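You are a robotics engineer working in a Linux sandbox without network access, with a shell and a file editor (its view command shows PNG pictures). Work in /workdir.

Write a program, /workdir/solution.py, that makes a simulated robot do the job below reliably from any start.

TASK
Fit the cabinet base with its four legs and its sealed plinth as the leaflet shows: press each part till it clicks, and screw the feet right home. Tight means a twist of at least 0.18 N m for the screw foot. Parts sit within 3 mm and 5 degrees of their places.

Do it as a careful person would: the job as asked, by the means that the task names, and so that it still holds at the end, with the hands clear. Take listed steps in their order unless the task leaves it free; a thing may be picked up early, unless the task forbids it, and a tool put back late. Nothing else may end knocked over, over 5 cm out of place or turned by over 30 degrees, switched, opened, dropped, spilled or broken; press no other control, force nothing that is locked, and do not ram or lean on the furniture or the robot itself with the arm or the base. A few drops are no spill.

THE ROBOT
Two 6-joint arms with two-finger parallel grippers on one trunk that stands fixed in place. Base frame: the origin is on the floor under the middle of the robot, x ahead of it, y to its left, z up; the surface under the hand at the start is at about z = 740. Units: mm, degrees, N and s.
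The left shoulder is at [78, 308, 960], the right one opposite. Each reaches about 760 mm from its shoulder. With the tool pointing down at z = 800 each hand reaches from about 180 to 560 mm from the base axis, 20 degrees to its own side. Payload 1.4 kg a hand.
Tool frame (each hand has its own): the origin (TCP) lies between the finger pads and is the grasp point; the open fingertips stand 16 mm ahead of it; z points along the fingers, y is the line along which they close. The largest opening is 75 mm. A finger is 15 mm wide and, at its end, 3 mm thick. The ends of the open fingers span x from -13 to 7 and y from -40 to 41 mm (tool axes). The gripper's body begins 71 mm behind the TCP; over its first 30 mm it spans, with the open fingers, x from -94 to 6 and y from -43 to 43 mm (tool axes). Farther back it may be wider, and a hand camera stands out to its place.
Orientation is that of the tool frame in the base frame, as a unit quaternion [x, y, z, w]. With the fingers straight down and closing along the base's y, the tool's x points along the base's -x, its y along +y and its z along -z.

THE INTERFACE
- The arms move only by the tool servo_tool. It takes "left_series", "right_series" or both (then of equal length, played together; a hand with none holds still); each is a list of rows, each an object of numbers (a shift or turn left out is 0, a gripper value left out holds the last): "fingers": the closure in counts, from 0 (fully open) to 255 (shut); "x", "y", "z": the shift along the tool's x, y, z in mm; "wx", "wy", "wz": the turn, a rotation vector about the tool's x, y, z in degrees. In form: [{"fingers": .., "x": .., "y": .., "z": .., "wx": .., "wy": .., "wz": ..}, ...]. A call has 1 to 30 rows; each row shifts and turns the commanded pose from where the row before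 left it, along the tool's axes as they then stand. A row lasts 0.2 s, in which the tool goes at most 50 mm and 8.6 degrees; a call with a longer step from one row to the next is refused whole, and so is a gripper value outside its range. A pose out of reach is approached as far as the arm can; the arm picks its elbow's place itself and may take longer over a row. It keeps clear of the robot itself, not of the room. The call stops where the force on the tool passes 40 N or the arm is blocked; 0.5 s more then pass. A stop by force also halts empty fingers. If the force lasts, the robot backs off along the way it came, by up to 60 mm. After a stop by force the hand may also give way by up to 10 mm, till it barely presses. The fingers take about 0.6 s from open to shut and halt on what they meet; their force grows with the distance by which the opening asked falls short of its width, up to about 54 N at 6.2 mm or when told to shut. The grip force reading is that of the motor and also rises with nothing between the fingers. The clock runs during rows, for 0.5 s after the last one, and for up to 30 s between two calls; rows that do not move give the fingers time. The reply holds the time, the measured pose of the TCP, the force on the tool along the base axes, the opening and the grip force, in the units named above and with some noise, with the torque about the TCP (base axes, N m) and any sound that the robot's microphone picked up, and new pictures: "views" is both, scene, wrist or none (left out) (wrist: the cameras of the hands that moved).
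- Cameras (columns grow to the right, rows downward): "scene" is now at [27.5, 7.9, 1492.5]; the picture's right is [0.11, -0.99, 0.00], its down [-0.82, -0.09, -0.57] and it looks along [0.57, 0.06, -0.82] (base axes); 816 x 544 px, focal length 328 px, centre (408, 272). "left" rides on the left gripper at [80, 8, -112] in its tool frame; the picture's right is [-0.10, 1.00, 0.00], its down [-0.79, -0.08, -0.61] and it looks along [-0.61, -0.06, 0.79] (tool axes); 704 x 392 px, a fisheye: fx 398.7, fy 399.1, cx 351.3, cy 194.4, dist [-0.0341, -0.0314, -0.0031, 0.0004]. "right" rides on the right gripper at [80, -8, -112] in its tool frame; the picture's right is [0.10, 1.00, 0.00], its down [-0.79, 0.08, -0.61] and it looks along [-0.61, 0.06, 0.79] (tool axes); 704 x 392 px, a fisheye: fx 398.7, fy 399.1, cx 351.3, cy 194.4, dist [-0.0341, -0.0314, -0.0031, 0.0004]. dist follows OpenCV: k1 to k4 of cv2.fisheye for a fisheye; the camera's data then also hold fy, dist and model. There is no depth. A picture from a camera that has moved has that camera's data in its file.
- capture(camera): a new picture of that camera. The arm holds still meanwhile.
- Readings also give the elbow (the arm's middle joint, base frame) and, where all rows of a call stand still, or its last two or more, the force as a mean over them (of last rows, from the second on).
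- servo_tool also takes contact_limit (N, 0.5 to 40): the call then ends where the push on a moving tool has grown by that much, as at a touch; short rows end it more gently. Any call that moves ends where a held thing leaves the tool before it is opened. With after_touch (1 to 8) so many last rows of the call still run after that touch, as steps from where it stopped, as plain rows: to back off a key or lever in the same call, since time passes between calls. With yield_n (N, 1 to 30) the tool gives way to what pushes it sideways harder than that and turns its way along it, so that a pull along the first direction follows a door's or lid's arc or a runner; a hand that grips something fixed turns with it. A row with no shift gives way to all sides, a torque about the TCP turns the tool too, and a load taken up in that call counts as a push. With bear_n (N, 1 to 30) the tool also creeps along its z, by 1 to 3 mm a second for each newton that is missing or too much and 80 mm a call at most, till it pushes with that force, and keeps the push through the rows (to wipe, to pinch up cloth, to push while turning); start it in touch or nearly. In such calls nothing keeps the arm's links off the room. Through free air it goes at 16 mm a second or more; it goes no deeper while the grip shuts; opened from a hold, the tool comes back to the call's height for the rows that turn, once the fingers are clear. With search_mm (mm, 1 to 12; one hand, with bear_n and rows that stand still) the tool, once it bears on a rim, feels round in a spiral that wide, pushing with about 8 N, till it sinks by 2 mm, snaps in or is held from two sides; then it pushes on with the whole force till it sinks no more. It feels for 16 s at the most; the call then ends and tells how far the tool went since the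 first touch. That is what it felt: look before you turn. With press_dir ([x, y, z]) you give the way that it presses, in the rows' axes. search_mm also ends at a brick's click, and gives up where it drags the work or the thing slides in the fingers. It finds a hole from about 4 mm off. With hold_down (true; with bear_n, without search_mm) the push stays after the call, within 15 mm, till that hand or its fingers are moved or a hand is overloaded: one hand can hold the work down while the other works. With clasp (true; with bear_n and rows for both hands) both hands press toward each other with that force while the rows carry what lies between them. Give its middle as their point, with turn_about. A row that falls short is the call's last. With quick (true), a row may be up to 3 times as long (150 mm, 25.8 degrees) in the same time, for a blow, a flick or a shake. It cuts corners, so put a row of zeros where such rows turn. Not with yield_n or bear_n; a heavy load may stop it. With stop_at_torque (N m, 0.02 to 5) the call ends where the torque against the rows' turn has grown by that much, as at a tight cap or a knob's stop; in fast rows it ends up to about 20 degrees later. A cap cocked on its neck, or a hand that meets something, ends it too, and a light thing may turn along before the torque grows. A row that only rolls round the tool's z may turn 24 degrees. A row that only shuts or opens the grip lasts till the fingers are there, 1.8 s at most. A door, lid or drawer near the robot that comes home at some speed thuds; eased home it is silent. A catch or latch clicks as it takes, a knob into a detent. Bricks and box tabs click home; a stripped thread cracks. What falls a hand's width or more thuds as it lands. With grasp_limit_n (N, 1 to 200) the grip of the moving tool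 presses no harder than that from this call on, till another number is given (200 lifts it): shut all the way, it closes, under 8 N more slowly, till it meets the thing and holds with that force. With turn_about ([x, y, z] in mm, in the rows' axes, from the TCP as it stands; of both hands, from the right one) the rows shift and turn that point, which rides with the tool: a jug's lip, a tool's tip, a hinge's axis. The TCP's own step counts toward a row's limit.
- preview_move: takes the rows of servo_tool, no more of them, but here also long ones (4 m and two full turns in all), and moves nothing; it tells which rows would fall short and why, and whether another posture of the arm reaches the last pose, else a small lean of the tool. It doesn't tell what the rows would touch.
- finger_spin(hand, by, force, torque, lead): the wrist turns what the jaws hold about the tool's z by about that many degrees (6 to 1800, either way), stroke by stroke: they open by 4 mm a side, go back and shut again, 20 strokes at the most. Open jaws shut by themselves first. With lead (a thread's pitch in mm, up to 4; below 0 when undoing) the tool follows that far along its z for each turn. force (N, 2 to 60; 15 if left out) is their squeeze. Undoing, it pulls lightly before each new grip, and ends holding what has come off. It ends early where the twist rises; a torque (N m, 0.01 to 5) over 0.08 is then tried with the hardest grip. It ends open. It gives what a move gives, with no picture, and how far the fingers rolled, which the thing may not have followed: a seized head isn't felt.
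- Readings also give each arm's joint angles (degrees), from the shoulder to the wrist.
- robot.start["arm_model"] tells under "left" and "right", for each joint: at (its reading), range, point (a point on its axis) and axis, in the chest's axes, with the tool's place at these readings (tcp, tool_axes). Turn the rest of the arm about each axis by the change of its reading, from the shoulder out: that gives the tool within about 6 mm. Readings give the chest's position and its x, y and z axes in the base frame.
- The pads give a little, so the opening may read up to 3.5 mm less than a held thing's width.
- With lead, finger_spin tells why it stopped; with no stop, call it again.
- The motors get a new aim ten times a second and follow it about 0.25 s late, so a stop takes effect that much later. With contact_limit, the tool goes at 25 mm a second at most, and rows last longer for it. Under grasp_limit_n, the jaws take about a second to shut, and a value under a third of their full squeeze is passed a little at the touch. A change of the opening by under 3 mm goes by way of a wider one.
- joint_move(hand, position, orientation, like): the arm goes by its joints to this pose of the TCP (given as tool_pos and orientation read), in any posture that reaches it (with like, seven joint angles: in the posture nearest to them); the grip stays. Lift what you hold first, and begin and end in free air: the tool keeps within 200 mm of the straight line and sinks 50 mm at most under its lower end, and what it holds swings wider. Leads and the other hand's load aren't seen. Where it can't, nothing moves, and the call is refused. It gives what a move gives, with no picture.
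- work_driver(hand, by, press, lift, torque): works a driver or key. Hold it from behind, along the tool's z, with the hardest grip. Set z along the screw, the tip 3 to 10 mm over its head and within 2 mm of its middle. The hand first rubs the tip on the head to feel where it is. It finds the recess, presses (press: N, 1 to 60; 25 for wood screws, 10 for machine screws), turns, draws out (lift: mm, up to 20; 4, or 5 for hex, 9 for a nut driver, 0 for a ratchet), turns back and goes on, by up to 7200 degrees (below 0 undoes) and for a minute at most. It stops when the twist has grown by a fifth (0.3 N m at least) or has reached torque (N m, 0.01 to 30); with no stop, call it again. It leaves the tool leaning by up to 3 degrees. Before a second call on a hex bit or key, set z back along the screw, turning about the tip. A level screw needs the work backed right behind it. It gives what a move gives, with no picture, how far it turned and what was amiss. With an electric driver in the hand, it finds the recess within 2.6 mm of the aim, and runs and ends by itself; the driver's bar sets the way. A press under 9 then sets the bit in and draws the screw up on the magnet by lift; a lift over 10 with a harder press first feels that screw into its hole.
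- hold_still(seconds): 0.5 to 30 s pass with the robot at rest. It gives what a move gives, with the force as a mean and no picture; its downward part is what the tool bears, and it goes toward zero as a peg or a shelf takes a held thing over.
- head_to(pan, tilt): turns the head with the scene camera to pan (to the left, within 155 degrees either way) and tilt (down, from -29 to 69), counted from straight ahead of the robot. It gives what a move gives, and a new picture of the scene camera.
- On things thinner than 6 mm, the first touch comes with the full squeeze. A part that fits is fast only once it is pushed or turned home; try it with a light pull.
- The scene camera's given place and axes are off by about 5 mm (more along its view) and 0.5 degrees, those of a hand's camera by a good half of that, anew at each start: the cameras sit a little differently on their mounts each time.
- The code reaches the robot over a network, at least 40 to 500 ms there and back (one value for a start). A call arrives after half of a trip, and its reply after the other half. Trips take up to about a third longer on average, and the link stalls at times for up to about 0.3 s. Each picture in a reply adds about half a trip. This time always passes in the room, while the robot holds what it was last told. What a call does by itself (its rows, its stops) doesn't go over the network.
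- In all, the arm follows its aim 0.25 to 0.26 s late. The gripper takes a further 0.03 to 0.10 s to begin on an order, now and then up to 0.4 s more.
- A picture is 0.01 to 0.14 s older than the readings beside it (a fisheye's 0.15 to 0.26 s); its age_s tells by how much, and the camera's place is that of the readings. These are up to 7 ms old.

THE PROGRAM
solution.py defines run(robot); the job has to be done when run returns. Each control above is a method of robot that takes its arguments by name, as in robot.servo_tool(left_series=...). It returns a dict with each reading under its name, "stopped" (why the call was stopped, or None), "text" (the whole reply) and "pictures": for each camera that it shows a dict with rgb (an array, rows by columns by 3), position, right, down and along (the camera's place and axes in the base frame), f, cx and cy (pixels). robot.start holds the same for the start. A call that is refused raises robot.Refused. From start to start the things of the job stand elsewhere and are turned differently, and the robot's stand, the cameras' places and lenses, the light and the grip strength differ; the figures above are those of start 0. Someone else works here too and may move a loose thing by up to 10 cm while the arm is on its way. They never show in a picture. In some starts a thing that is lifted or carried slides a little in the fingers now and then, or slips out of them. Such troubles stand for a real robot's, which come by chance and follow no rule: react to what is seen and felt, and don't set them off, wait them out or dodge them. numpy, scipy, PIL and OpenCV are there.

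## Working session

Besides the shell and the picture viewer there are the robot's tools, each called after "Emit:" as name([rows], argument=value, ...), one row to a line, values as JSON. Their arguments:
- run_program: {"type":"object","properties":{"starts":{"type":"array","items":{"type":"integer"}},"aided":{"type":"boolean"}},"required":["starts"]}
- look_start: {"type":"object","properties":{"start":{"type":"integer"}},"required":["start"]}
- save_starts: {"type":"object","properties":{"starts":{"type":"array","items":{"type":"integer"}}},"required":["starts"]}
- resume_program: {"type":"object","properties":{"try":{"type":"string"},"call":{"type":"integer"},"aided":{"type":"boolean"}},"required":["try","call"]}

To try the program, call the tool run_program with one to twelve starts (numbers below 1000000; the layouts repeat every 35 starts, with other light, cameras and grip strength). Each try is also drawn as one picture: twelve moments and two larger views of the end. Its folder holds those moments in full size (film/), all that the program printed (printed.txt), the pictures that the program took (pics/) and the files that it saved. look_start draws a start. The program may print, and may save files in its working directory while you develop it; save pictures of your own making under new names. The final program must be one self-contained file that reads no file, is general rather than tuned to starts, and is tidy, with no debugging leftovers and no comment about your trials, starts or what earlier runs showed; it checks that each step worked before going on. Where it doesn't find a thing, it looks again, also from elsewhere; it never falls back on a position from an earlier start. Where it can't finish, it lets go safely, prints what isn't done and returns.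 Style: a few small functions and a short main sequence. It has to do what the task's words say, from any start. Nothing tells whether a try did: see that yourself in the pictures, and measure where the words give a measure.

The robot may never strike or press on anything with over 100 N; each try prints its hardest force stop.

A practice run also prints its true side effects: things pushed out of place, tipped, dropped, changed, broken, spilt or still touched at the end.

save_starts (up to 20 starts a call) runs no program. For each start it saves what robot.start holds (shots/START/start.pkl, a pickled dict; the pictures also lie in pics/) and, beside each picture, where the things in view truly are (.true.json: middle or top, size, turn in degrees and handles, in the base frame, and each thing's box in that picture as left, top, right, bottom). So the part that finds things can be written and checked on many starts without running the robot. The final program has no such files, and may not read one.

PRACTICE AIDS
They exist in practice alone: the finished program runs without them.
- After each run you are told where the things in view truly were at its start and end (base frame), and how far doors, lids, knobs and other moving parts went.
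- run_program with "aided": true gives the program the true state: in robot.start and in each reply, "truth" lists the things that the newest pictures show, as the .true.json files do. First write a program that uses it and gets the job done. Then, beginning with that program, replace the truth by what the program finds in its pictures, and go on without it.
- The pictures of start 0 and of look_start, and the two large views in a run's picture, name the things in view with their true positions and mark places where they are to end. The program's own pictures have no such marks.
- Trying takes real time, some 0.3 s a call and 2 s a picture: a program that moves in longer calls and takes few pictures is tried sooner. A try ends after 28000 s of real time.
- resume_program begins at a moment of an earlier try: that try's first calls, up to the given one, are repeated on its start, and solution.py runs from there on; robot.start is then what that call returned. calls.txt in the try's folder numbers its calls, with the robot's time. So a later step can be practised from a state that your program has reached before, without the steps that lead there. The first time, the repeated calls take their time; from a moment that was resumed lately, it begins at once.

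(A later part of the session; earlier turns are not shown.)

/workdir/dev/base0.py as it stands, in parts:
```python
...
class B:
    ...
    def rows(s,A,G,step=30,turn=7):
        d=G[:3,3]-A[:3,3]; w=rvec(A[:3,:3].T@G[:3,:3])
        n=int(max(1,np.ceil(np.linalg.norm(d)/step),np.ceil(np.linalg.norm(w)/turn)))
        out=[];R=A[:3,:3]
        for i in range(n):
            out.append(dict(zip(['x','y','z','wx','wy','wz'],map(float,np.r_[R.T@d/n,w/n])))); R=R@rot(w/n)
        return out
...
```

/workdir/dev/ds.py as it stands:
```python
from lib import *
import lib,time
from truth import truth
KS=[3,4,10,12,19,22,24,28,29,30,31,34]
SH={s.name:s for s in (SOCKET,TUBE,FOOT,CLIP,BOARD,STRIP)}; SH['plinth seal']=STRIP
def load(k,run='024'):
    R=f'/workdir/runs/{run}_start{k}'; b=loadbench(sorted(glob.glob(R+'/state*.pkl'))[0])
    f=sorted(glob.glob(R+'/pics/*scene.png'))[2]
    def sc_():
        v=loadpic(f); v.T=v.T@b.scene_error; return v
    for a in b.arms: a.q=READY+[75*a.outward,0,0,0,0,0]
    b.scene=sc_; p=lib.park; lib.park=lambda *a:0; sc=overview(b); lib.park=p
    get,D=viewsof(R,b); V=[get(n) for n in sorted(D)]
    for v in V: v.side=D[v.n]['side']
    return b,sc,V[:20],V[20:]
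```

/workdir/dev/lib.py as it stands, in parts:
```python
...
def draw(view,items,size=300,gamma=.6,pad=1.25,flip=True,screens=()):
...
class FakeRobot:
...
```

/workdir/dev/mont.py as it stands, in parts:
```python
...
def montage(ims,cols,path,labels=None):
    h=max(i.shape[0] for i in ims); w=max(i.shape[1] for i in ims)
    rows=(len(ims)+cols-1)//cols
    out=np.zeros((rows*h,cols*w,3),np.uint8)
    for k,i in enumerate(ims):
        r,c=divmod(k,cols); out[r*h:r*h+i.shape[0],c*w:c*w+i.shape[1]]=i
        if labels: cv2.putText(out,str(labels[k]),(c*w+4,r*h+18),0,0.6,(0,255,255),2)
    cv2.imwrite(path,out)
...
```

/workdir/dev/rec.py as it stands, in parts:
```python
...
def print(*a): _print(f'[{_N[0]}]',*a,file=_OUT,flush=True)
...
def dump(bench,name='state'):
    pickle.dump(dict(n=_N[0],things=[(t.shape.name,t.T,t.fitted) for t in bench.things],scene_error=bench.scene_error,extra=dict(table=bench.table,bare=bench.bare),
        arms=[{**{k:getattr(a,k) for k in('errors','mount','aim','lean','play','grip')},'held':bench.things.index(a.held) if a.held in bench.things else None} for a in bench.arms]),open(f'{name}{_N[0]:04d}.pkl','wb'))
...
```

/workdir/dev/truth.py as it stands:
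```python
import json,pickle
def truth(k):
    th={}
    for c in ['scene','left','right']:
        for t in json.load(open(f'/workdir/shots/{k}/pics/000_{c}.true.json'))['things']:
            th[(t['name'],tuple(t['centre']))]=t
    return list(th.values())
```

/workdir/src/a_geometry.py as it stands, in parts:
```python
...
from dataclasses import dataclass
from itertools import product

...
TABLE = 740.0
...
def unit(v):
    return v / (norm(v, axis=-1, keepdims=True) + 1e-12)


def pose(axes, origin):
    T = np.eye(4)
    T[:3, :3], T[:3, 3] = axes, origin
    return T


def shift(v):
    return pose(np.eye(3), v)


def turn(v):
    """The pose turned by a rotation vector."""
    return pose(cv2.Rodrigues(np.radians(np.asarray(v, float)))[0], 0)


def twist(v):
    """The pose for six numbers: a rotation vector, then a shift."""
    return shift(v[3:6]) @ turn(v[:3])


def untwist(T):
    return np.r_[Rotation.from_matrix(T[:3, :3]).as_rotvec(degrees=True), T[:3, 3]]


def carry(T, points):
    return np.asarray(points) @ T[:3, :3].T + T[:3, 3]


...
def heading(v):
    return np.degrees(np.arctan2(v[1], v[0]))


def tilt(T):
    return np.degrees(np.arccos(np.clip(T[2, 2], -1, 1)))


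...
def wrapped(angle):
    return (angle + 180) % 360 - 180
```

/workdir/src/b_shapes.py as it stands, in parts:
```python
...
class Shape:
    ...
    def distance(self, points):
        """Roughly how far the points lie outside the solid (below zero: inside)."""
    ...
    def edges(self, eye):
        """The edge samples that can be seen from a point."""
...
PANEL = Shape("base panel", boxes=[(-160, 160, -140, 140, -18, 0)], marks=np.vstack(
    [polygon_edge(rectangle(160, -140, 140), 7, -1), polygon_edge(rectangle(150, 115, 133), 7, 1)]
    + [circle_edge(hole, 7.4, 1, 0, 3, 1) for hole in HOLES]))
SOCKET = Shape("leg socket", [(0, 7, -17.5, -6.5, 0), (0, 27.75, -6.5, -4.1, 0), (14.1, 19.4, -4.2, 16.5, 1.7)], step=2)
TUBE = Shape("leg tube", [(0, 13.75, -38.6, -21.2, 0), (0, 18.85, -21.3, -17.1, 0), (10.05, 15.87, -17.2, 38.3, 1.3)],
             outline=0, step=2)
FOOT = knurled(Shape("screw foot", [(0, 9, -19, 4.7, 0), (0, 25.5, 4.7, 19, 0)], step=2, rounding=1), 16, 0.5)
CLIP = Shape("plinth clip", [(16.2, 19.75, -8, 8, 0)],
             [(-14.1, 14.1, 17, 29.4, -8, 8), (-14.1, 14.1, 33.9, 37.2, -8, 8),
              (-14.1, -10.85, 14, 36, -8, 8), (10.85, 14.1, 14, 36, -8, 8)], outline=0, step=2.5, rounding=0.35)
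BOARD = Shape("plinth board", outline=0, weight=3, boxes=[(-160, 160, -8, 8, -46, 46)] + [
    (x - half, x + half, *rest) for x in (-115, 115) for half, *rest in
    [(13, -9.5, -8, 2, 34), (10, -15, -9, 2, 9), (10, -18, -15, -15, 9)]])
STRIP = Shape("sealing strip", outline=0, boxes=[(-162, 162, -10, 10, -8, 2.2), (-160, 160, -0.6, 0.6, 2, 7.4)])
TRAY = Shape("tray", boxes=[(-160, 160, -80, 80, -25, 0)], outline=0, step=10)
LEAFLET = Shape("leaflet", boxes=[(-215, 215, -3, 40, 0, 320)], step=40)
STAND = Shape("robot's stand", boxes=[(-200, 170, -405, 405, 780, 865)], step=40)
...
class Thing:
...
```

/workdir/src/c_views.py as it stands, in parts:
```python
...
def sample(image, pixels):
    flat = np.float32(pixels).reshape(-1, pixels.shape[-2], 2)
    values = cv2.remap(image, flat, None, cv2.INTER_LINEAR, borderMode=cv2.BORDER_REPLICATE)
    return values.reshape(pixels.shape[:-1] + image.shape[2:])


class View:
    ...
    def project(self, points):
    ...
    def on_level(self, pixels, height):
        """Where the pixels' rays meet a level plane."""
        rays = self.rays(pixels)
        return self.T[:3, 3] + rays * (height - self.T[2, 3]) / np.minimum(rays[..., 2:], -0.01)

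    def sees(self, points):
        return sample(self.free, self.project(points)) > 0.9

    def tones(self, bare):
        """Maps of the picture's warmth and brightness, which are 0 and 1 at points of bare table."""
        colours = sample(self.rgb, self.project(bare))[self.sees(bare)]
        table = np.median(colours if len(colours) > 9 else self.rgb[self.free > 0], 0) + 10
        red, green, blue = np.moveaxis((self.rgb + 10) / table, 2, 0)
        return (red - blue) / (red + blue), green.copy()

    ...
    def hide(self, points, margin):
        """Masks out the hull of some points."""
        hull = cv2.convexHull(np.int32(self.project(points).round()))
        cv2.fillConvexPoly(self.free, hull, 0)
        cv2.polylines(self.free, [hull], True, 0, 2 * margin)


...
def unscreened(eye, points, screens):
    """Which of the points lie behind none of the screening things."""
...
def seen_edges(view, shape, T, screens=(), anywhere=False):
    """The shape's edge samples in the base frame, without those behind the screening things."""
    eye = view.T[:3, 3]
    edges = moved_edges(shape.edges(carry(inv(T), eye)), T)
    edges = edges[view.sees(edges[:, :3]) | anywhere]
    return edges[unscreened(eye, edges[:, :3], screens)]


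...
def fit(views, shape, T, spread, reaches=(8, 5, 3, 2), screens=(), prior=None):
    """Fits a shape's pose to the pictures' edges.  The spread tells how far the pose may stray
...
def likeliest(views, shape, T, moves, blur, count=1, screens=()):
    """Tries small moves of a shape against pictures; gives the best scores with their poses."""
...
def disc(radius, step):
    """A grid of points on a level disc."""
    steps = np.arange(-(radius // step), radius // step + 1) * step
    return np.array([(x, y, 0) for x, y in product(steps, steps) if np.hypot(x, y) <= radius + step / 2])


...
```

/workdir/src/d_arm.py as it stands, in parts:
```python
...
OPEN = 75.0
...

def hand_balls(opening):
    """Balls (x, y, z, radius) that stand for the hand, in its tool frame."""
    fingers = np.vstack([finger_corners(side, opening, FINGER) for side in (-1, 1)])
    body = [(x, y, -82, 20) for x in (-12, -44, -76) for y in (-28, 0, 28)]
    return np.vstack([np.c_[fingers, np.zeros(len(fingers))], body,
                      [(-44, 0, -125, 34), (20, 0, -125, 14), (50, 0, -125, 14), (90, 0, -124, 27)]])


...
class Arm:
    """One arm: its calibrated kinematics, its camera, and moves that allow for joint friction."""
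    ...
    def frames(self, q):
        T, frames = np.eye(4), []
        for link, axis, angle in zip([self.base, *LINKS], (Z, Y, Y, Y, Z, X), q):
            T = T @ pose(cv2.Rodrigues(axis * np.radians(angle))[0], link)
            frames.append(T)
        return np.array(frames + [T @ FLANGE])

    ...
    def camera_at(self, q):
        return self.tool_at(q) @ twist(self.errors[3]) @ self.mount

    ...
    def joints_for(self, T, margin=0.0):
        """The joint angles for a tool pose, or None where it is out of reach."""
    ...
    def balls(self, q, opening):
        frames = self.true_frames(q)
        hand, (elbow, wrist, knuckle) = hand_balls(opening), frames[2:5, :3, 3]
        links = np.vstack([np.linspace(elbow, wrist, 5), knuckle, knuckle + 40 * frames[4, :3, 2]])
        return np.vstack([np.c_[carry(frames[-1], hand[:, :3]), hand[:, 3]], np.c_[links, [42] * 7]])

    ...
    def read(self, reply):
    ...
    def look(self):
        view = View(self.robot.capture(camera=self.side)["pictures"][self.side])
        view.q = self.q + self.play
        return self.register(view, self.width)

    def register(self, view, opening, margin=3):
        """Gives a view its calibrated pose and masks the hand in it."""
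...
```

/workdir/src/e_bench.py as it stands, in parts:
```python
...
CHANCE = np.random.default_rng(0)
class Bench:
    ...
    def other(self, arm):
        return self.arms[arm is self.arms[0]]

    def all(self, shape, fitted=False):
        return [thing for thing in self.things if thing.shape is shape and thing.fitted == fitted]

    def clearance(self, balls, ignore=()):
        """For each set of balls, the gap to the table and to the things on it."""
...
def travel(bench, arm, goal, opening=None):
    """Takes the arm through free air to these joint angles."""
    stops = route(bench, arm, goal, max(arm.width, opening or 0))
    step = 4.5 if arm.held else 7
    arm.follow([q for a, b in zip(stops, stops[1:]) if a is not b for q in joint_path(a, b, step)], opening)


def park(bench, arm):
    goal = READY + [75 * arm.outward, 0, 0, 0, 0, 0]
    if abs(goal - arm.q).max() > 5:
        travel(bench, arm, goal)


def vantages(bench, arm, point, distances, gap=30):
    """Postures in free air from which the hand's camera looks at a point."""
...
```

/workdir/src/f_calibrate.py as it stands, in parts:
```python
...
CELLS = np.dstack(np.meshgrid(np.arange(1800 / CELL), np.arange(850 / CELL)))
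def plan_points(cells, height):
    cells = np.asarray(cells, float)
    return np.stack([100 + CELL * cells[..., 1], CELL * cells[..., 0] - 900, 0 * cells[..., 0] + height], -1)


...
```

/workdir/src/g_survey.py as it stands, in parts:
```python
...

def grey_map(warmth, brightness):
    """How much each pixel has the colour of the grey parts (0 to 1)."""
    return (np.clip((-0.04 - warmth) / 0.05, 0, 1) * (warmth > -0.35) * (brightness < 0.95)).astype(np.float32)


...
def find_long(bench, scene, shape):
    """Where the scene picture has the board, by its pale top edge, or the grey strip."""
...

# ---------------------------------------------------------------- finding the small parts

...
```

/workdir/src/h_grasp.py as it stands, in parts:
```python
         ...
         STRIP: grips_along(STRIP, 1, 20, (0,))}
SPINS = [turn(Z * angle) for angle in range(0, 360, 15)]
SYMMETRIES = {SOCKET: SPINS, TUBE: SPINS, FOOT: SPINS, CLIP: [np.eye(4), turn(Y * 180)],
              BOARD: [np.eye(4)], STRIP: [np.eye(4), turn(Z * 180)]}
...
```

View /tmp/m.png

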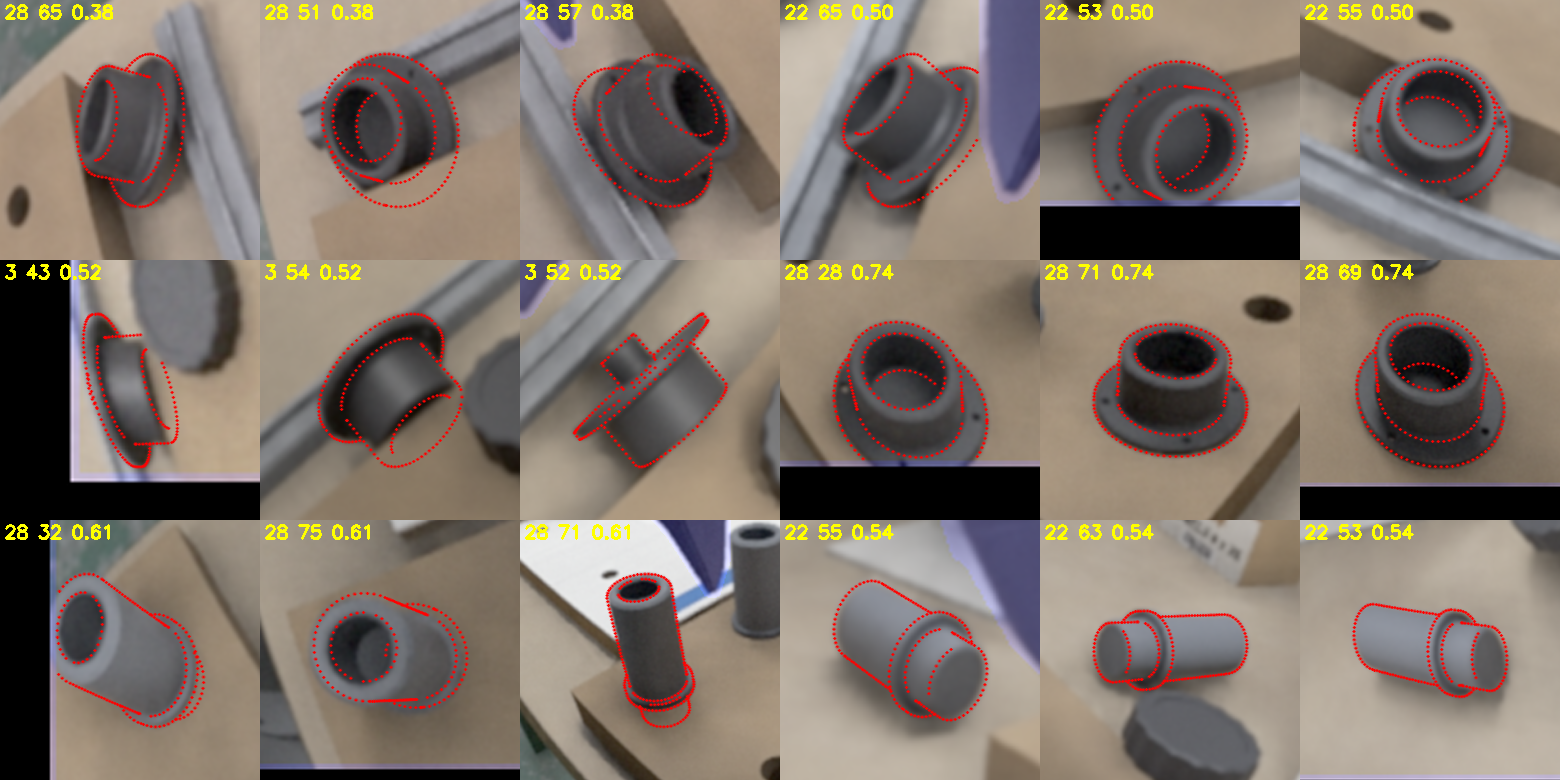

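```bash
cd /workdir && python3 - <<'EOF'
p='src/g_survey.py'; s=open(p).read()
a=s.index('# ---------------------------------------------------------------- finding the small parts')
s=s[:a]+'''# ---------------------------------------------------------------- finding the parts

WANTED = {SOCKET: 4, TUBE: 4, CLIP: 2, FOOT: 4, BOARD: 1, STRIP: 1}
SPINS = [turn(Z * angle) for angle in range(0, 360, 15)]
LEANS = [turn(Z * 137.5 * k) @ turn(Y * np.degrees(np.arccos(1 - k / 40))) for k in range(81)]


def dark_map(bench, view):
    warmth, brightness = view.tones(bench.bare)
    return grey_map(warmth, brightness) * np.clip((0.85 - brightness) / 0.2, 0, 1)


def cream_map(bench, view):
    """The pixels of narrow pale things, as the clips are."""
    warmth, brightness = view.tones(bench.bare)
    size = int(18 * view.focal[0] / (view.T[2, 3] - TABLE))
    around = cv2.morphologyEx(brightness, cv2.MORPH_OPEN, np.ones((size, size)))
    return cv2.dilate(np.float32((warmth < -0.01) & (brightness > np.maximum(around + 0.3, 1.05))), None)


def spots(bench, views, colour, least, unseen=0):
    """The places where the pictures show a colour that no known thing explains, the clearest first.
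    What no picture shows counts as having the colour to some degree."""
    cells = plan_points(CELLS[::3, ::3], TABLE + 28)
    on_table = ((cells > bench.table[0]) & (cells < bench.table[2] - 40))[..., :2].all(2)
    handy = np.clip((950 - np.min([norm(cells - arm.base, axis=2) for arm in bench.arms], 0)) / 330, 0, 1)
    handy *= on_table & (bench.clearance(np.dstack([cells, 0 * handy])[:, :, None], bench.all(TRAY)) > 5)
    screens, total, weight = [thing for thing in bench.things if thing.shape not in (TRAY, PANEL)], 0.01 * unseen, 0.01
    for view in views:
        pixels, eye = view.project(cells), view.T[:3, 3]
        clear = on_table & view.sees(cells) & (unit(eye - cells)[..., 2] > 0.5)
        clear[clear] = unscreened(eye, view.on_level(pixels[clear], TABLE), screens)
        total, weight = total + clear * sample(colour(bench, view), pixels), weight + clear
    plan, found = cv2.blur(handy * total / weight, (5, 5)), []
    while plan.max() > least:
        at = cv2.minMaxLoc(plan)[3]
        found.append(cells[at[::-1]])
        cv2.circle(plan, at, 8, 0, -1)
    return found


def look_over(bench, arm, points):
    """Hand pictures in which each of the points shows from near by, from two directions."""
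    points, screens = np.reshape(points, (-1, 3)), bench.all(BOARD) + bench.all(LEAFLET) + bench.all(STAND)
    postures = [q for point in points for q in vantages(bench, arm, point, (210, 270, 340))]
    if not postures:
        return []
    blank, sights, merits, views = arm.look(), [], [], []
    blank.free = cv2.erode(blank.free, np.ones((75, 75)))
    for q in postures:
        blank.T = arm.camera_at(q)
        sight = blank.T[:3, 3] - points
        clear = np.mean([unscreened(blank.T[:3, 3], points - down * Z, screens) for down in (0, 22)], 0) ** 2
        sights.append(unit(sight))
        merits.append(clear * blank.sees(points) * np.clip((420 - norm(sight, axis=1)) / 200, 0, CHANCE.uniform(0.7, 1)))
    sights, merits, wanted = np.array(sights), np.array(merits), np.full(len(points), 1.4)
    while (merits @ wanted).any():
        k = np.argmax(merits @ wanted / (150 + norm(postures - arm.q, axis=1)))
        try:
            travel(bench, arm, postures[k], OPEN)
            views.append(arm.look())
            wanted = np.maximum(wanted - np.maximum(merits[k], 0.4) * (merits[k] > 0), 0)
            merits[((sights * sights[k]).sum(2) > np.cos(np.radians(28))) & (merits[k] > 0)] = 0
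        except Setback:
            merits[k] = 0
    print('looked', arm.side, len(points), len(postures), len(views), wanted)  #DBG
    park(bench, arm)
    return views


def views_of(views, point, screens, count):
    """The views that show the surroundings of a point best."""
    def merit(view):
        around, eye = point + disc(20, 10), view.T[:3, 3]
        return np.mean(view.sees(around) & unscreened(eye, around, screens)) ** 2 / norm(eye - point)

    return [view for view in sorted(views, key=merit)[-count:] if merit(view) > 1 / 700]


def standing(shape, T, point):
    """The pose with these axes that rests on the level of a point."""
    return pose(T[:3, :3], point - (shape.points @ T[2, :3]).min() * Z)


def coverage(view, points, shifts):
    """For each shift of a solid's points: how much more of its outline is filled with the colour than not."""
    bins = np.int32(view.project(points) * norm(points[0] - view.T[:3, 3]) / view.focal[0] / 4) @ [1, 1000]
    return sample(view.colour, view.project(points[np.unique(bins, return_index=True)[1]] + shifts[:, None])).sum(1)


def guesses(views, shape, point, stances, screens):
    """The likeliest poses of a shape near a point of the table, by colour and by edges."""
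    grid = CHANCE.uniform(-40, 40, (60000, 3))
    bulk, found = grid[shape.distance(grid) < 0], []
    shifts = np.array([step + up * Z for step in disc(32, 4) for up in range(0, 25, 6)])
    for T in (standing(shape, stance, point) for stance in stances):
        filled = sum(coverage(view, carry(T, bulk), shifts) for view in views) / 100
        score, T = likeliest(views, shape, T, [shift(v) for v in shifts[np.argsort(-filled)[:40]]], 3, 1, screens)[0]
        found.append((score + filled.max(), T))
    return [T for _, T in sorted(found, key=lambda guess: guess[0])[-5:]]


def borne_out(views, shape, T, screens):
    """Fits a pose to several views; its support allows for their being a little out of register."""
    T = fit(views, shape, T, (12, 12, 12, 8, 8, 8), (10, 7, 5, 4, 3), screens).T
    supports = [fit([view], shape, T, (1, 1, 1, 1, 1, 1), (4, 2), screens).support for view in views]
    counts = [len(seen_edges(view, shape, T, screens)) for view in views]
    return np.dot(supports, counts) / max(sum(counts), 180), Thing(shape, T)


def identify(bench, views, point, colour, shapes, stances):
    """The support for the part that the nearest views show at a point, and that part."""
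    screens = [thing for thing in bench.things if norm(thing.at - point) < thing.shape.radius + 150]
    views = views_of(views, point, screens, 3)
    identify.views = views  #DBG
    for view in views:
        rest = copy(view)
        rest.free = view.free.copy()
        for thing in screens:
            if thing.shape in WANTED:
                rest.hide(carry(thing.T, thing.shape.points), 1)
        view.colour = (2 * colour(bench, view) - 1) * rest.free
    tall = [thing for thing in screens if thing.shape not in (TRAY, PANEL)]
    return max((borne_out(views, shape, T, screens) for shape in shapes * (len(views) > 1)
                for T in guesses(views, shape, np.r_[point[:2], TABLE], stances, tall)),
               key=lambda found: found[0], default=(0, None))


def ends_of(thing):
    return [carry(thing.T, (x, 0, thing.shape.top + 22)) for x in (-140, 140)]


def refine_long(bench, views, thing):
    """Fits the board or the strip to near views of its ends; forgets it where they do not show it."""
    screens = [other for other in bench.things if other is not thing]
    views = list({view: 0 for end in ends_of(thing) for view in views_of(views, end, screens, 2)})
    moves = [twist([0, 0, yaw, x, y, z]) for yaw, x, y, z in product((-3, 0, 3), range(-32, 33, 4), range(-12, 13, 4), (-3, 2))]
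    poses = [guess for T in (thing.T, thing.T @ turn(Z * 180)) * bool(views)
             for _, guess in likeliest(views, thing.shape, T, T @ moves @ inv(T), 3, 3, screens)]
    support, found = max((borne_out(views, thing.shape, T, screens) for T in poses), key=lambda found: found[0], default=(0, None))
    print('long', thing.shape.name, round(support, 2), found and untwist(found.T)); refine_long.views = views  #DBG
    bench.things = screens + [found] * int(support > 0.33)


def missing(bench, shapes=tuple(WANTED)):
    return [shape for shape in shapes if sum(thing.shape is shape for thing in bench.things) < WANTED[shape]]


def name_parts(bench, scene, views, points):
    """Adds the small parts that the views show near these points, the upright ones first."""
    legs = SOCKET, TUBE, FOOT
    for colour, shapes, stances, least in ((dark_map, legs, SPINS[:1], 0.62), (cream_map, (CLIP,), SPINS, 0.55),
                                           (dark_map, legs, SPINS[:1], 0.58), (dark_map, legs, LEANS, 0.45)):
        for point in spots(bench, [scene, *views], colour, 0.25):
            known = any(thing.shape.rings and norm(thing.at - point) < 38 for thing in bench.things)
            if missing(bench, shapes) and not known and norm(points - point, axis=1).min() < 55:
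                support, thing = identify(bench, views, point, colour, missing(bench, shapes), stances)
                if thing: print('part', thing.shape.name, round(support, 2), thing.at, round(tilt(thing.T)), support > least)  #DBG
                if support > least and all(norm(thing.at - other.at) > 25 for other in bench.things if other.shape.rings):
                    bench.things.append(thing)


def survey(bench, scene):
    """Looks for the parts whose places are not known, in likely places first and then in hidden ones."""
    views = []
    for least, unseen in (0.55, 0), (0.3, 0), (0.3, 1):
        long = [Thing(shape, find_long(bench, scene, shape)) for shape in missing(bench, (BOARD, STRIP))]
        bench.things += long
        points = [end for thing in long for end in ends_of(thing)]
        for colour in {cream_map if shape is CLIP else dark_map: 0 for shape in missing(bench)}:
            points += spots(bench, [scene], colour, least, unseen)
        for arm in bench.arms:
            views += look_over(bench, arm, [point for point in points if point[1] * arm.outward > 0])
        for thing in long:
            refine_long(bench, views, thing)
        if points:
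            name_parts(bench, scene, views, np.array(points))
'''
open(p,'w').write(s)
p='src/h_grasp.py'; s=open(p).read(); s=s.replace("SPINS = [turn(Z * angle) for angle in range(0, 360, 15)]\n",""); open(p,'w').write(s)
p='src/d_arm.py'; s=open(p).read(); s=s.replace("def hand_balls","@cache\ndef hand_balls").replace("hand_balls(opening), frames","hand_balls(round(opening)), frames"); open(p,'w').write(s)
p='src/a_geometry.py'; s=open(p).read(); s=s.replace("from itertools import product","from functools import cache\nfrom itertools import permutations, product"); open(p,'w').write(s)
EOF
cd dev; cat > t41.py <<'EOF'
from ds import *
ims=[];N=[]
for k in map(int,sys.argv[1:]):
    b,v,C,V=load(k); TT=[t for t in truth(k) if t['name'] in SH]; t0=time.time(); out=[]
    off=b.panel.at-[t['centre'] for t in truth(k) if 'panel' in t['name']][0]-9*Z
    b.things=[t for t in b.things if t.shape not in (BOARD,STRIP)]; pool=[V]
    lib.look_over=lambda b,a,p: pool.pop() if pool else []
    def pr(*a):
        if a[0]=='part': out.append(f'{a[1].split()[1][0]}{a[2]}'+(f'/{a[4]}' if a[4]>6 else '')+'x'*(not a[5]))
        else: out.append(f'{a[1][-5:]}{a[2]}{a[3].round()}')
    lib.print=pr; survey(b,v); bad=[]
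    for t in b.things:
        if t.shape in WANTED and t.shape is not STRIP:
            tt=min(TT,key=lambda x:norm(x['centre']+off-t.at)); d=t.at-tt['centre']-off; tt['got']=1
            if not(tt['name']==t.shape.name and norm(d)<12 and abs(tilt(t.T)-tt['tilt'])<5 and (t.shape not in(CLIP,BOARD) or abs(wrapped(heading(t.T[:3,0])-tt['yaw']))<4)): bad.append((t.shape.name,d.round(),round(tilt(t.T)),tt['tilt'],tt['yaw']))
        if t.shape in (STRIP,BOARD):
            for e in ends_of(t):
                for w in views_of(V,e,[],1): ims.append(draw(w,[(t.shape,t.T)],260,pad=1.1)); N.append(str(k))
    print(k,round(time.time()-t0),*out,'BAD',bad,'MISSED',[(t['name'],t['centre'],t['tilt']) for t in TT if 'got' not in t])
    pickle.dump([(t.shape.name,t.T) for t in b.things],open(f'/tmp/things{k}.pkl','wb'))
if ims: montage(ims,6,f'/tmp/m{sys.argv[1]}.png',N)
EOF
python3 t41.py 3 4 10 24 28 29 & python3 t41.py 12 19 22 30 31 34; wait
```

```text
3 20 board0.63[  -0.   -0. -179.  381. -461.  790.] strip0.57[  0.  -0.   1. 357. 360. 751.] s0.73 f0.78 f0.76 f0.45x f0.86 f0.65 s0.68/9 s0.22/15x t0.76 t0.71 t0.76 t0.73 s0.14/14x s0.19/11x c0.42x c0.41/10x c0.73 c0.71 s0.36/12x s0.23/13x s0.14/14x s0.71/31 s0.58/116 BAD [] MISSED []
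4 42 board0.7[   0.    1.   11.  401. -641.  786.] strip0.45[ -1.   2. 177. 359. 307. 747.] s0.43/16x s0.42x f0.7 f0.73 s0.65/10 f0.69 s0.75 f0.33/8x t0.69 t0.62 t0.67 t0.64 s0.15/8x c0.5x c0.33/7x c0.47/10x c0.82 c0.3/8x c0.28/12x c0.81 s0.43/16x s0.43x f0.33/8x s0.73/26 s0.54 f0.58/53 BAD [('leg socket', array([-0., -2.,  2.]), 6, 0, 133.0)] MISSED []
10 62 board0.76[  -0.   -1. -180.  354. -462.  795.] strip0.62[   0.   -2. -160.  413.  386.  750.] f0.76/7 s0.61/24x f0.35/14x s0.72 f0.72 f0.82 t0.72 f0.86/7 s0.59/16x t0.83 t0.73 t0.82 s0.2x s0.68/25 c0.29/19x c0.44/11x c0.75 c0.56/10 s0.32x s0.2x s0.64/54 s0.2/70x s0.2x s0.2x s0.22/98x s0.16/8x s0.18/21x s0.18/9x s0.18x s0.18/13x s0.2/7x s0.2x s0.16/8x s0.18/21x s0.18/9x s0.18x s0.18/13x s0.23/19x s0.2x s0.21/96x s0.26/151x s0.27/80x s0.23/79x s0.23/172x s0.27/124x s0.2/70x BAD [('plinth clip', array([-50.,  87., -11.]), 10, 6, 175.0)] MISSED [('plinth clip', [445.0, -336.0, 773.0], 0), ('leg socket', [201.0, -216.0, 758.0], 16)]
24 19 board0.73[   0.   -1.  171.  315. -480.  791.] strip0.46[ 12.   0.   9. 439. 394. 743.] f0.73 f0.71 s0.73/10 f0.84 s0.75/11 t0.8 s0.69 f0.86 s0.76 t0.81 t0.75 t0.81 c0.48/20x c0.45/8x c0.67 c0.79 BAD [] MISSED []
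28 62 board0.83[   0.    1.  175.  460. -411.  791.] strip0.57[  6.  -0.  -1. 421. 405. 747.] f0.86 s0.34/9x s0.5/21x f0.85 t0.72 f0.81 s0.53x f0.82 t0.67 t0.68 s0.74 t0.31/10x t0.29/9x t0.25/8x s0.37x t0.44x t0.5x t0.4x c0.28x c0.41/20x c0.73 c0.33x c0.67 s0.34/9x s0.5/21x s0.53x t0.3/10x t0.29/9x t0.25/8x s0.37x s0.5/25 s0.64/28 s0.58 t0.45/83x t0.68/63 BAD [('leg socket', array([-2., -1.,  5.]), 6, 0, 79.0)] MISSED []
29 20 board0.8[   0.   -0.  167.  504. -513.  784.] strip0.65[  -1.    6. -169.  470.  454.  749.] f0.34/8x f0.8/7 s0.68 f0.84 f0.73 s0.81 t0.8 s0.73 t0.8 f0.8 t0.76 t0.82 s0.42/8x c0.42/8x c0.46/16x c0.37/20x c0.76 c0.8 s0.32/17x s0.65/178 BAD [('plinth board', array([ 0.,  7., -2.]), 0, 0, -13.0)] MISSED []
12 98 board0.8[  -0.    0.  -17.  371. -446.  793.] strip0.32[  2.   8. 169. 393. 401. 753.] f0.82 s0.52/8x f0.87 f0.79 s0.76 s0.73 f0.87 t0.72 t0.77 t0.84 t0.75 s0.16x s0.17/11x c0.36/10x c0.83 c0.82 s0.52/8x s0.19/14x s0.17/7x s0.68 s0.2/60x s0.18/175x strip0.36[  3.   4.  -7. 393. 382. 753.] s0.16x s0.17/7x s0.14x s0.16x s0.17/7x s0.14x s0.2/60x s0.21/35x s0.21/126x s0.24x s0.2/20x s0.18x s0.18x s0.16x s0.17/7x s0.11x s0.21/10x s0.23x s0.19x s0.19/8x s0.25/9x s0.2/16x s0.09x s0.13x s0.18/7x s0.14x s0.14x s0.24x s0.2/14x s0.18x s0.18x s0.16x s0.17/7x s0.16x s0.21/10x s0.23x s0.19x s0.23/8x s0.25/9x s0.2/16x s0.09x s0.13x s0.19/12x s0.14x s0.15/14x s0.25/80x s0.31/88x s0.2/28x s0.18/34x s0.22/94x s0.2/103x s0.15/145x s0.23/84x s0.22/79x s0.26/80x s0.26/112x s0.3/29x s0.25/140x s0.16/114x s0.14/43x s0.21/95x s0.22/111x s0.2/32x BAD [('plinth board', array([ 1., -5.,  1.]), 0, 0, 163.0)] MISSED [('leg socket', [396.0, 372.0, 768.0], 91)]
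19 23 board0.81[   0.    0.  160.  449. -463.  793.] strip0.52[ 10.  -0.   1. 398. 407. 747.] f0.89 f0.81 s0.68 f0.76 t0.72 f0.83 s0.72 t0.71 s0.3/10x s0.76 t0.83 t0.81 s0.18x s0.28/14x s0.33/9x s0.04x c0.45x c0.58/18 c0.82 s0.3/10x s0.18x s0.73/179 BAD [('plinth clip', array([-106.,  -82.,   -4.]), 18, 0, 63.0)] MISSED [('plinth clip', [472.0, -232.0, 773.0], 0)]
22 63 board0.74[  -0.    0.  -11.  423. -506.  791.] strip0.59[  -1.   20. -178.  384.  313.  749.] s0.36x f0.78/7 f0.47/18x f0.86 s0.63 f0.79 s0.75 s0.3x t0.73 t0.83 t0.73 s0.26x s0.32/21x f0.24x t0.28x t0.18/8x c0.69 c0.79 s0.36x f0.47/18x s0.3x s0.26x s0.32/21x f0.24x s0.45/34 s0.7 f0.69/50 t0.55/92 BAD [('plinth board', array([ 1., -5., -1.]), 0, 0, 168.0)] MISSED []
30 22 board0.69[   0.   -1. -180.  438. -664.  792.] strip0.72[  -1.    8. -176.  423.  250.  750.] f0.7 f0.88 s0.63/7 s0.61/23x f0.81 s0.56/25x t0.67 s0.69 t0.76 t0.73 f0.75 t0.69 s0.13x s0.19x c0.54/11x c0.54/12x c0.72 c0.75 s0.61/23 s0.56/25x s0.55/26 BAD [] MISSED []
31 18 board0.7[  -1.    1.   -4.  430. -487.  785.] strip0.66[ -0.  -0.  -0. 386. 413. 748.] f0.85 f0.86 s0.75 s0.71/10 s0.76 s0.72 f0.86 f0.33x t0.76 t0.81 t0.66 f0.29x t0.7 f0.24/9x c0.75 c0.53/15x c0.57/9 f0.33x f0.29x f0.23/15x f0.66/49 BAD [('plinth clip', array([-33., 109., -26.]), 9, 0, 144.0)] MISSED [('plinth clip', [462.0, 242.0, 773.0], 0)]
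34 39 board0.75[   0.    1.  179.  359. -555.  792.] strip0.38[  -3.   24. -166.  386.  348.  746.] f0.79 s0.56x s0.61x s0.55x f0.83 f0.87 f0.76 t0.74 s0.82 t0.79 t0.72 t0.22x t0.32x t0.36x t0.21x s0.29x c0.6/14 c0.4/15x c0.71 s0.56x s0.61 s0.55x t0.2x t0.32x s0.34/9x s0.56 s0.55 t0.64/93 BAD [('plinth clip', array([124., 190., -19.]), 14, 8, 138.0), ('leg socket', array([-1., -0.,  1.]), 2, 8, 138.0)] MISSED [('plinth clip', [454.0, -337.0, 773.0], 0)]
```

View /tmp/m3.png

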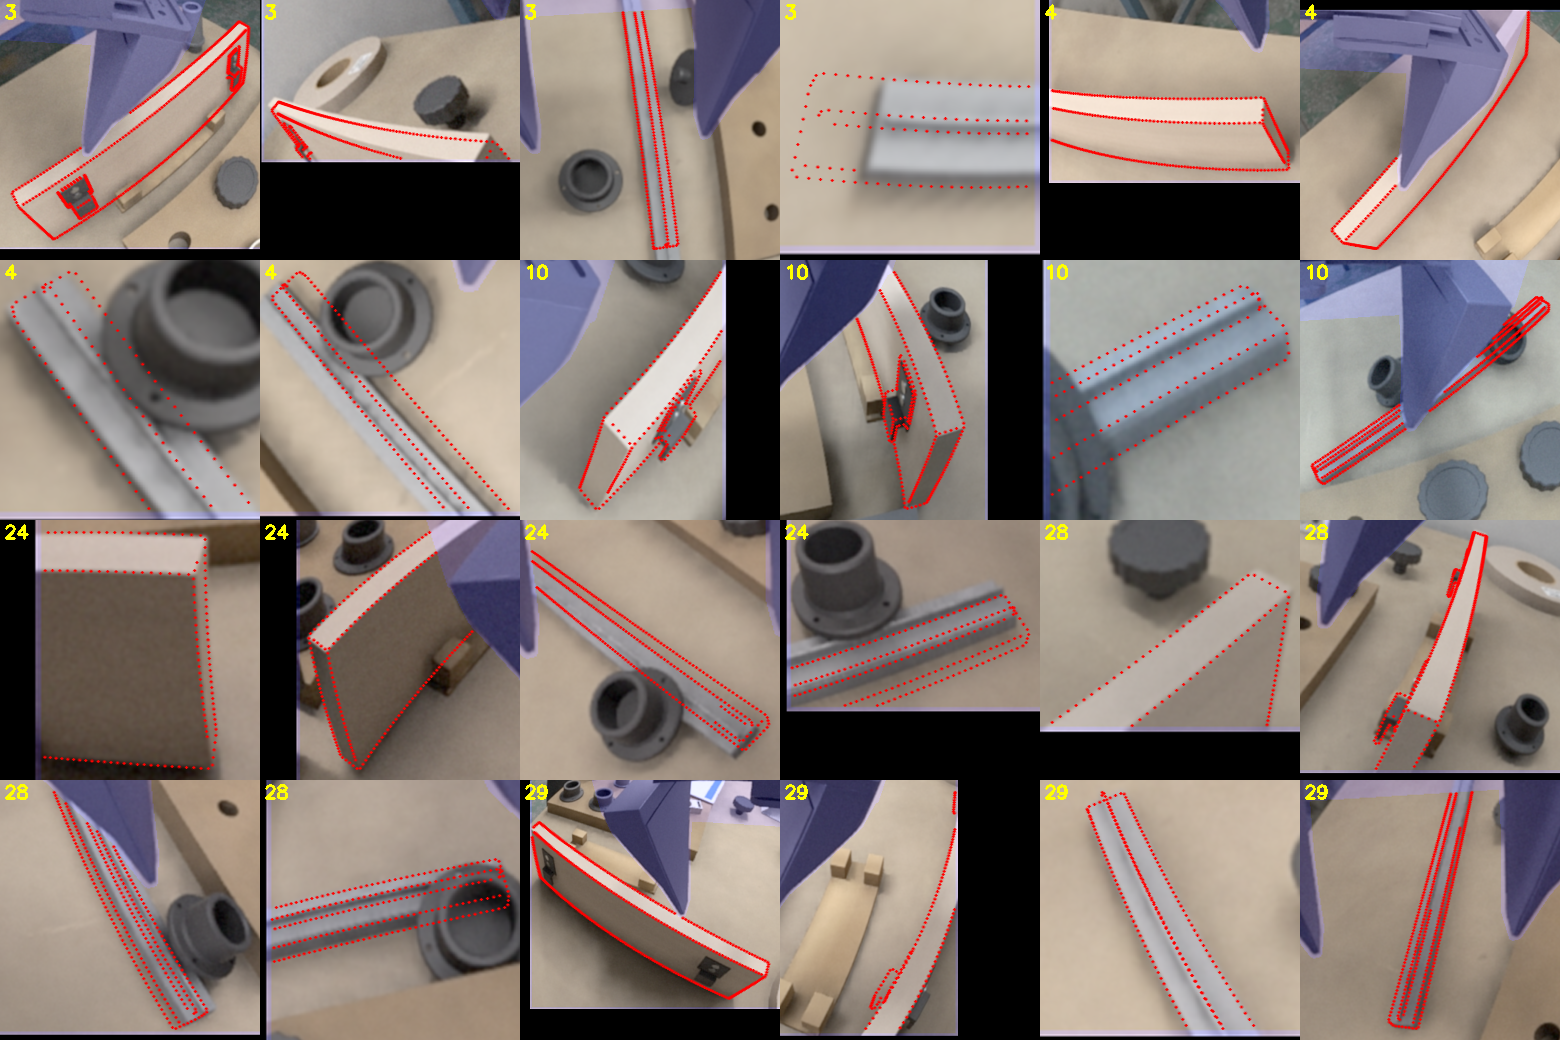

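```bash
cd /workdir && python3 - <<'EOF'
p='src/g_survey.py'; s=open(p).read()
a=s.index('def coverage'); b=s.index('def survey')
s=s[:a]+'''def tint(bench, views, colour, screens):
    """Gives each view a map: 1 where it shows a colour, -1 where not, 0 where a known part is in the way."""
    for view in views:
        rest = copy(view)
        rest.free = view.free.copy()
        for thing in screens:
            if thing.shape in WANTED:
                rest.hide(carry(thing.T, thing.shape.points), 1)
        view.colour = (2 * colour(bench, view) - 1) * rest.free


def coverage(view, points, moves):
    """For each move of a solid's points: how much more of its outline is filled with the colour than not."""
    bins = np.int32(view.project(points) * norm(points.mean(0) - view.T[:3, 3]) / view.focal[0] / 4) @ [1, 1000]
    points = points[np.unique(bins, return_index=True)[1]]
    return sample(view.colour, view.project(points @ moves[:, :3, :3].swapaxes(1, 2) + moves[:, None, :3, 3])).sum(1)


def guesses(views, shape, stances, moves, screens, count=1):
    """The likeliest poses of a shape, by colour and by edges, among some stances with small moves."""
    grid = CHANCE.uniform(shape.points.min(0), shape.points.max(0), (15000, 3))
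    bulk, found = grid[shape.distance(grid) < 0], []
    for T in stances:
        filled = sum(coverage(view, carry(T, bulk), moves) for view in views) / 100
        best = moves[np.argsort(-filled)[:40]]
        found += [(score + filled.max(), T) for score, T in likeliest(views, shape, T, best, 3, count, screens)]
    return [T for _, T in sorted(found, key=lambda guess: guess[0])[-5:]]


def borne_out(views, shape, poses, screens):
    """The best fit of some poses to several views, and its support, which allows for the views
    being a little out of register."""
    best, lean = (0, None), 12 if shape in LEGS else 0.5
    for T in poses:
        T = fit(views, shape, T, (lean, lean, 12, 8, 8, lean + 1), (9, 6, 5, 4, 3)[not shape.rings:], screens).T
        supports = [fit([view], shape, T, (1, 1, 1, 1, 1, 1), (4, 2), screens).support for view in views]
        seen, whole = ([len(seen_edges(view, shape, T, some)) for view in views] for some in (screens, ()))
        support = np.dot(supports, seen) / max(sum(seen), 0.7 * sum(whole), 180)
        best = (support, Thing(shape, T)) if support > best[0] else best
    return best


def identify(bench, views, point, shapes, stances):
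    """The support for the part that the nearest views show at a point, and that part."""
    screens = [thing for thing in bench.things if norm(thing.at - point) < thing.shape.radius + 150]
    tall = [thing for thing in screens if thing.shape not in (TRAY, PANEL)]
    views, found = views_of(views, point, screens, 3), [(0, None)]
    identify.views = views  #DBG
    moves = np.array([shift(step + up * Z) for step in disc(32, 4) for up in range(0, 25, 6)])
    tint(bench, views, COLOURS[shapes[0]], screens)
    for shape in shapes * (len(views) > 1):
        poses = [standing(shape, stance, np.r_[point[:2], TABLE]) for stance in stances]
        found.append(borne_out(views, shape, guesses(views, shape, poses, moves, tall), screens))
    return max(found, key=lambda item: item[0])


def ends_of(thing):
    return [carry(thing.T, (x, 0, thing.shape.top + 22)) for x in (-150, 150)]


def refine_long(bench, views, thing):
    """Fits the board or the strip to near views of its ends; forgets it where they do not show it."""
    bench.things.remove(thing)
    views = list({view: 0 for end in ends_of(thing) for view in views_of(views, end, bench.things, 2)})
    moves = [twist([0, 0, *move]) for move in product((-2, -1, 0, 1, 2), range(-44, 45, 4), range(-12, 13, 3), (0,))]
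    moves = thing.T @ moves @ inv(thing.T)
    if len(views) > 1:
        if thing.shape is STRIP:
            tint(bench, views, grey_map, bench.things)
            poses = guesses(views, STRIP, [thing.T], moves, bench.things, 5)
        else:
            poses = [T for way in SPINS[::12] for _, T in likeliest(views, BOARD, thing.T @ way, moves, 3, 3)]
        support, found = borne_out(views, thing.shape, poses, bench.things)
        print('long', thing.shape.name, round(support, 2), found and untwist(found.T)); refine_long.views = views  #DBG
        bench.things += [found] * int(support > 0.3)


def lacking(bench, shape):
    return WANTED[shape] - sum(thing.shape is shape for thing in bench.things)


def name_parts(bench, scene, views, points):
    """Adds the small parts that the views show near these points, the upright and clear ones first."""
    for kinds, stances, least in (LEGS, SPINS[:1], 0.62), ([CLIP], SPINS, 0.55), (LEGS, SPINS[:1], 0.58), (LEGS, LEANS, 0.43):
        def vacant(point, room):
            return all(norm(thing.at - point) > room for thing in bench.things if thing.shape.rings)

        shapes = [shape for shape in kinds if lacking(bench, shape)]
        places = [point for point in (shapes and spots(bench, [scene, *views], COLOURS[shapes[0]], 0.25))
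                  if vacant(point, 38) and norm(points - point, axis=1).min() < 55]
        found = [identify(bench, views, point, shapes, stances)
                 for point in places[:4 + sum(lacking(bench, shape) for shape in shapes)]]
        for support, thing in sorted(found, key=lambda item: -item[0]):
            if thing: print('part', thing.shape.name, round(support, 2), thing.at, round(tilt(thing.T)), support > least)  #DBG
            if support > least and lacking(bench, thing.shape) and vacant(thing.at, 25):
                bench.things.append(thing)


'''+s[b:]
s=s.replace('''for shape in missing(bench, (BOARD, STRIP))]''','''for shape in (BOARD, STRIP) if lacking(bench, shape)]''')
s=s.replace('''{cream_map if shape is CLIP else dark_map: 0 for shape in missing(bench)}''','''{colour: 0 for shape, colour in COLOURS.items() if lacking(bench, shape)}''')
s=s.replace('''def grey_map(warmth, brightness):
    """How much each pixel has the colour of the grey parts (0 to 1)."""
''','''def grey_map(bench, view):
    """How much each pixel has the colour of the grey parts (0 to 1)."""
    warmth, brightness = view.tones(bench.bare)
''').replace('''    warmth, brightness = view.tones(bench.bare)
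    return grey_map(warmth, brightness) * np.clip((0.85 - brightness) / 0.2, 0, 1)''','''    return grey_map(bench, view) * np.clip((0.85 - view.tones(bench.bare)[1]) / 0.2, 0, 1)''').replace('grey_map(warmth, brightness)','grey_map(bench, scene)')
s=s.replace('''def spots(bench''','''LEGS = [SOCKET, TUBE, FOOT]
COLOURS = {SOCKET: dark_map, TUBE: dark_map, FOOT: dark_map, CLIP: cream_map}


def spots(bench''')
s=s.replace('''    screens, total, weight = [thing for thing in bench.things if thing.shape not in (TRAY, PANEL)], 0.01 * unseen, 0.01
''','''    screens = [thing for thing in bench.things if thing.shape not in (TRAY, colour is dark_map and PANEL)]
    total, weight = 0.01 * unseen, 0.01
''')
open(p,'w').write(s)
EOF
cd dev; sed -i "s/if a\[0\]=='part': out/if a[0]=='part': a[2]>.35 and out/; s/ and (t.shape not in(CLIP,BOARD)/ and (t.shape not in(CLIP,)/; s/{a\[3\].round()}/{a[3][2:].round()}/" t41.py; python3 t41.py 3 4 10 24 28 29 & python3 t41.py 12 19 22 30 31 34; wait
```

```text
3 28 board0.63[-179.  381. -461.  790.] strip0.66[  1. 338. 360. 751.] f0.86 f0.78 t0.76 t0.76 f0.75 t0.73 s0.73 t0.71 s0.68/9 f0.64 t0.46x f0.39x f0.38/13x c0.72 c0.72 c0.38x s0.36/13x s0.71/31 s0.58/116 BAD [] MISSED []
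4 45 board0.7[  11.  401. -641.  787.] strip0.53[ -1. 358. 303. 750.] t0.84 s0.75 s0.75 f0.73 f0.7 f0.69 s0.65/10 t0.64 t0.63 t0.63 s0.44x s0.4/12x c0.82 c0.81 s0.44x s0.4/12x s0.73/26 s0.58 f0.58/52 BAD [] MISSED []
10 55 board0.74[-180.  354. -462.  795.] strip0.64[ 20. 412. 386. 750.] f0.86/7 t0.83 f0.83 t0.82 f0.76/7 t0.73 t0.72 f0.72 s0.7 s0.67/25 s0.57/15x s0.46/17x c0.78 c0.76 c0.41x s0.64/54 BAD [] MISSED [('leg socket', [201.0, -216.0, 758.0], 16)]
24 19 board0.7[ 171.  314. -480.  792.] strip0.6[  9. 436. 402. 749.] f0.85 f0.84 t0.81 t0.81 t0.8 s0.76 s0.75/11 f0.74 s0.73/10 s0.72 t0.71 f0.7 s0.69 c0.79 c0.71 c0.47x c0.44x c0.41x c0.37x BAD [] MISSED []
28 77 board0.83[ 175.  461. -411.  791.] strip0.52[ -1. 435. 403. 750.] f0.86 f0.85 f0.82 f0.81 s0.74 t0.72 t0.68 t0.66 s0.53x s0.5/21x c0.78 c0.66 s0.53x s0.5/21x t0.68/63 s0.64/28 s0.59 s0.5/25 s0.5/15 t0.45/83 BAD [] MISSED []
29 17 board0.78[ -13.  504. -514.  786.] strip0.7[ 11. 471. 454. 749.] f0.84 t0.82 s0.81 t0.8 t0.8 f0.8 f0.79/7 t0.79 t0.76 s0.73 f0.73 s0.68 c0.8 c0.76 s0.65/178 BAD [] MISSED []
12 36 board0.8[ -17.  371. -446.  793.] strip0.44[ -7. 376. 408. 748.] f0.87 f0.87 t0.84 f0.82 f0.79 t0.77 s0.76 t0.75 s0.73 t0.72 s0.68 c0.82 c0.82 BAD [] MISSED [('leg socket', [396.0, 372.0, 768.0], 91)]
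19 24 board0.81[ 160.  449. -463.  793.] strip0.63[  1. 398. 406. 748.] f0.89 f0.83 t0.83 f0.81 t0.81 f0.76 s0.76 t0.72 s0.72 t0.71 s0.68 t0.57x c0.81 c0.8 s0.73/179 BAD [] MISSED []
22 103 board0.74[ -11.  423. -506.  791.] strip0.55[  2. 381. 311. 750.] f0.86 t0.83 f0.79 f0.78/7 s0.75 t0.73 t0.73 s0.63 f0.47/17x s0.36/7x c0.79 c0.69 f0.47/17x s0.36/7x s0.7 f0.69/50 t0.57/93 t0.55/92 s0.5/28 BAD [] MISSED []
30 19 board0.69[-180.  438. -664.  792.] strip0.69[  4. 423. 251. 750.] f0.88 f0.82 t0.76 f0.75 t0.73 f0.7 t0.69 s0.69 t0.67 s0.63/7 s0.6/22x s0.57/24x c0.75 c0.72 s0.6/22 s0.57/24x s0.55/26 BAD [('leg socket', array([-1., -0.,  2.]), 22, 27, -4.0)] MISSED []
31 27 board0.7[  -4.  430. -487.  785.] strip0.66[ -0. 386. 413. 748.] f0.86 f0.86 f0.85 t0.81 t0.76 s0.76 s0.75 t0.75 s0.72 s0.71/10 t0.66 c0.81 c0.75 c0.45x f0.66/48 BAD [] MISSED []
34 57 board0.75[ 179.  359. -555.  792.] strip0.51[ 12. 385. 355. 748.] f0.86 f0.82 s0.82 f0.79 t0.79 f0.76 t0.74 t0.72 s0.56x s0.55x s0.48/10x t0.42/13x t0.36/8x c0.8 c0.71 c0.4x s0.56x s0.55x s0.48/10x t0.64/93 s0.58 s0.56 s0.48/10 BAD [('leg socket', array([ 1., -3.,  1.]), 6, 0, -135.0), ('leg socket', array([-1., -0.,  1.]), 2, 8, 138.0), ('leg socket', array([-1., -2.,  3.]), 10, 0, 73.0)] MISSED []
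```

```bash
cd /workdir/dev; grep -h "body" ../runs/0*/log.txt | cut -c1-200; grep -l "body" ../runs/0*/log.txt; cat > t44.py <<'EOF'
from ds import *
import re
for k in 3,22,24:
    R=f'../runs/024_start{k}'; L,V=pickle.load(open(R+'/log.pkl','rb'))
    for i,(n,kk,r) in enumerate(L):
        if 'body' in r['text']:
            side='left' if 'left_series' in kk else 'right'; a=Arm(FakeRobot(k),side); a.read(L[i-1][2]); T=a.frames(a.q)[-1]; rows=[int(x) for x in re.findall(r'row (\d+)',r['text'])]
            for j,row in enumerate(kk[side+'_series']):
                T=T@twist([row.get(c,0) for c in ('wx','wy','wz','x','y','z')])
                if abs(j+1-rows[0])<2:
                    q=a.joints_for(T); B=a.balls(q,75); g=STAND.distance(B[:,:3])-B[:,3]; m=np.argmin(norm(B[:,:2],axis=1)-B[:,3]); n=np.argmin(norm(B[:-7,:3]-a.base,axis=1)-B[:-7,3]); print(k,side,j+1,rows,q.round(),T[:3,3].round(),'stand',g.min().round(),'axis',B[m].round(),'base',B[n].round())
EOF
python3 t44.py
```

```text
[40]    >> ["right hand out of reach, approached as far as the arm can: row 18 (row 18: the arm would meet the robot's body; short by 5.0 mm and 1.0 degrees)"] None
[11]    >> ["left hand out of reach, approached as far as the arm can: row 17 (row 17: the arm would meet the robot's body; short by 5.0 mm and 2.0 degrees)"] None
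[30]    >> ["right hand out of reach, approached as far as the arm can: row 11 (row 11: the arm would meet the robot's body; short by 8.0 mm and 4.0 degrees)"] None
[36]    >> ["right hand out of reach, approached as far as the arm can: row 15 (row 15: the arm would meet the robot's body; short by 4.0 mm and 1.0 degrees)"] None
../runs/024_start22/log.txt
../runs/024_start24/log.txt
../runs/024_start3/log.txtTraceback (most recent call last):
  File "/workdir/dev/t44.py", line 7, in <module>
    side='left' if 'left_series' in kk else 'right'; a=Arm(FakeRobot(k),side); a.read(L[i-1][2]); T=a.frames(a.q)[-1]; rows=[int(x) for x in re.findall(r'row (\d+)',r['text'])]
                                                                               ~~~~~~^^^^^^^^^^^
  File "/workdir/src/d_arm.py", line 134, in read
    q = (np.array(reply[self.side + "_joint angles"])[JOINTS] - UPRIGHT) * self.signs
                  ~~~~~^^^^^^^^^^^^^^^^^^^^^^^^^^^^^
KeyError: 'right_joint angles'
```

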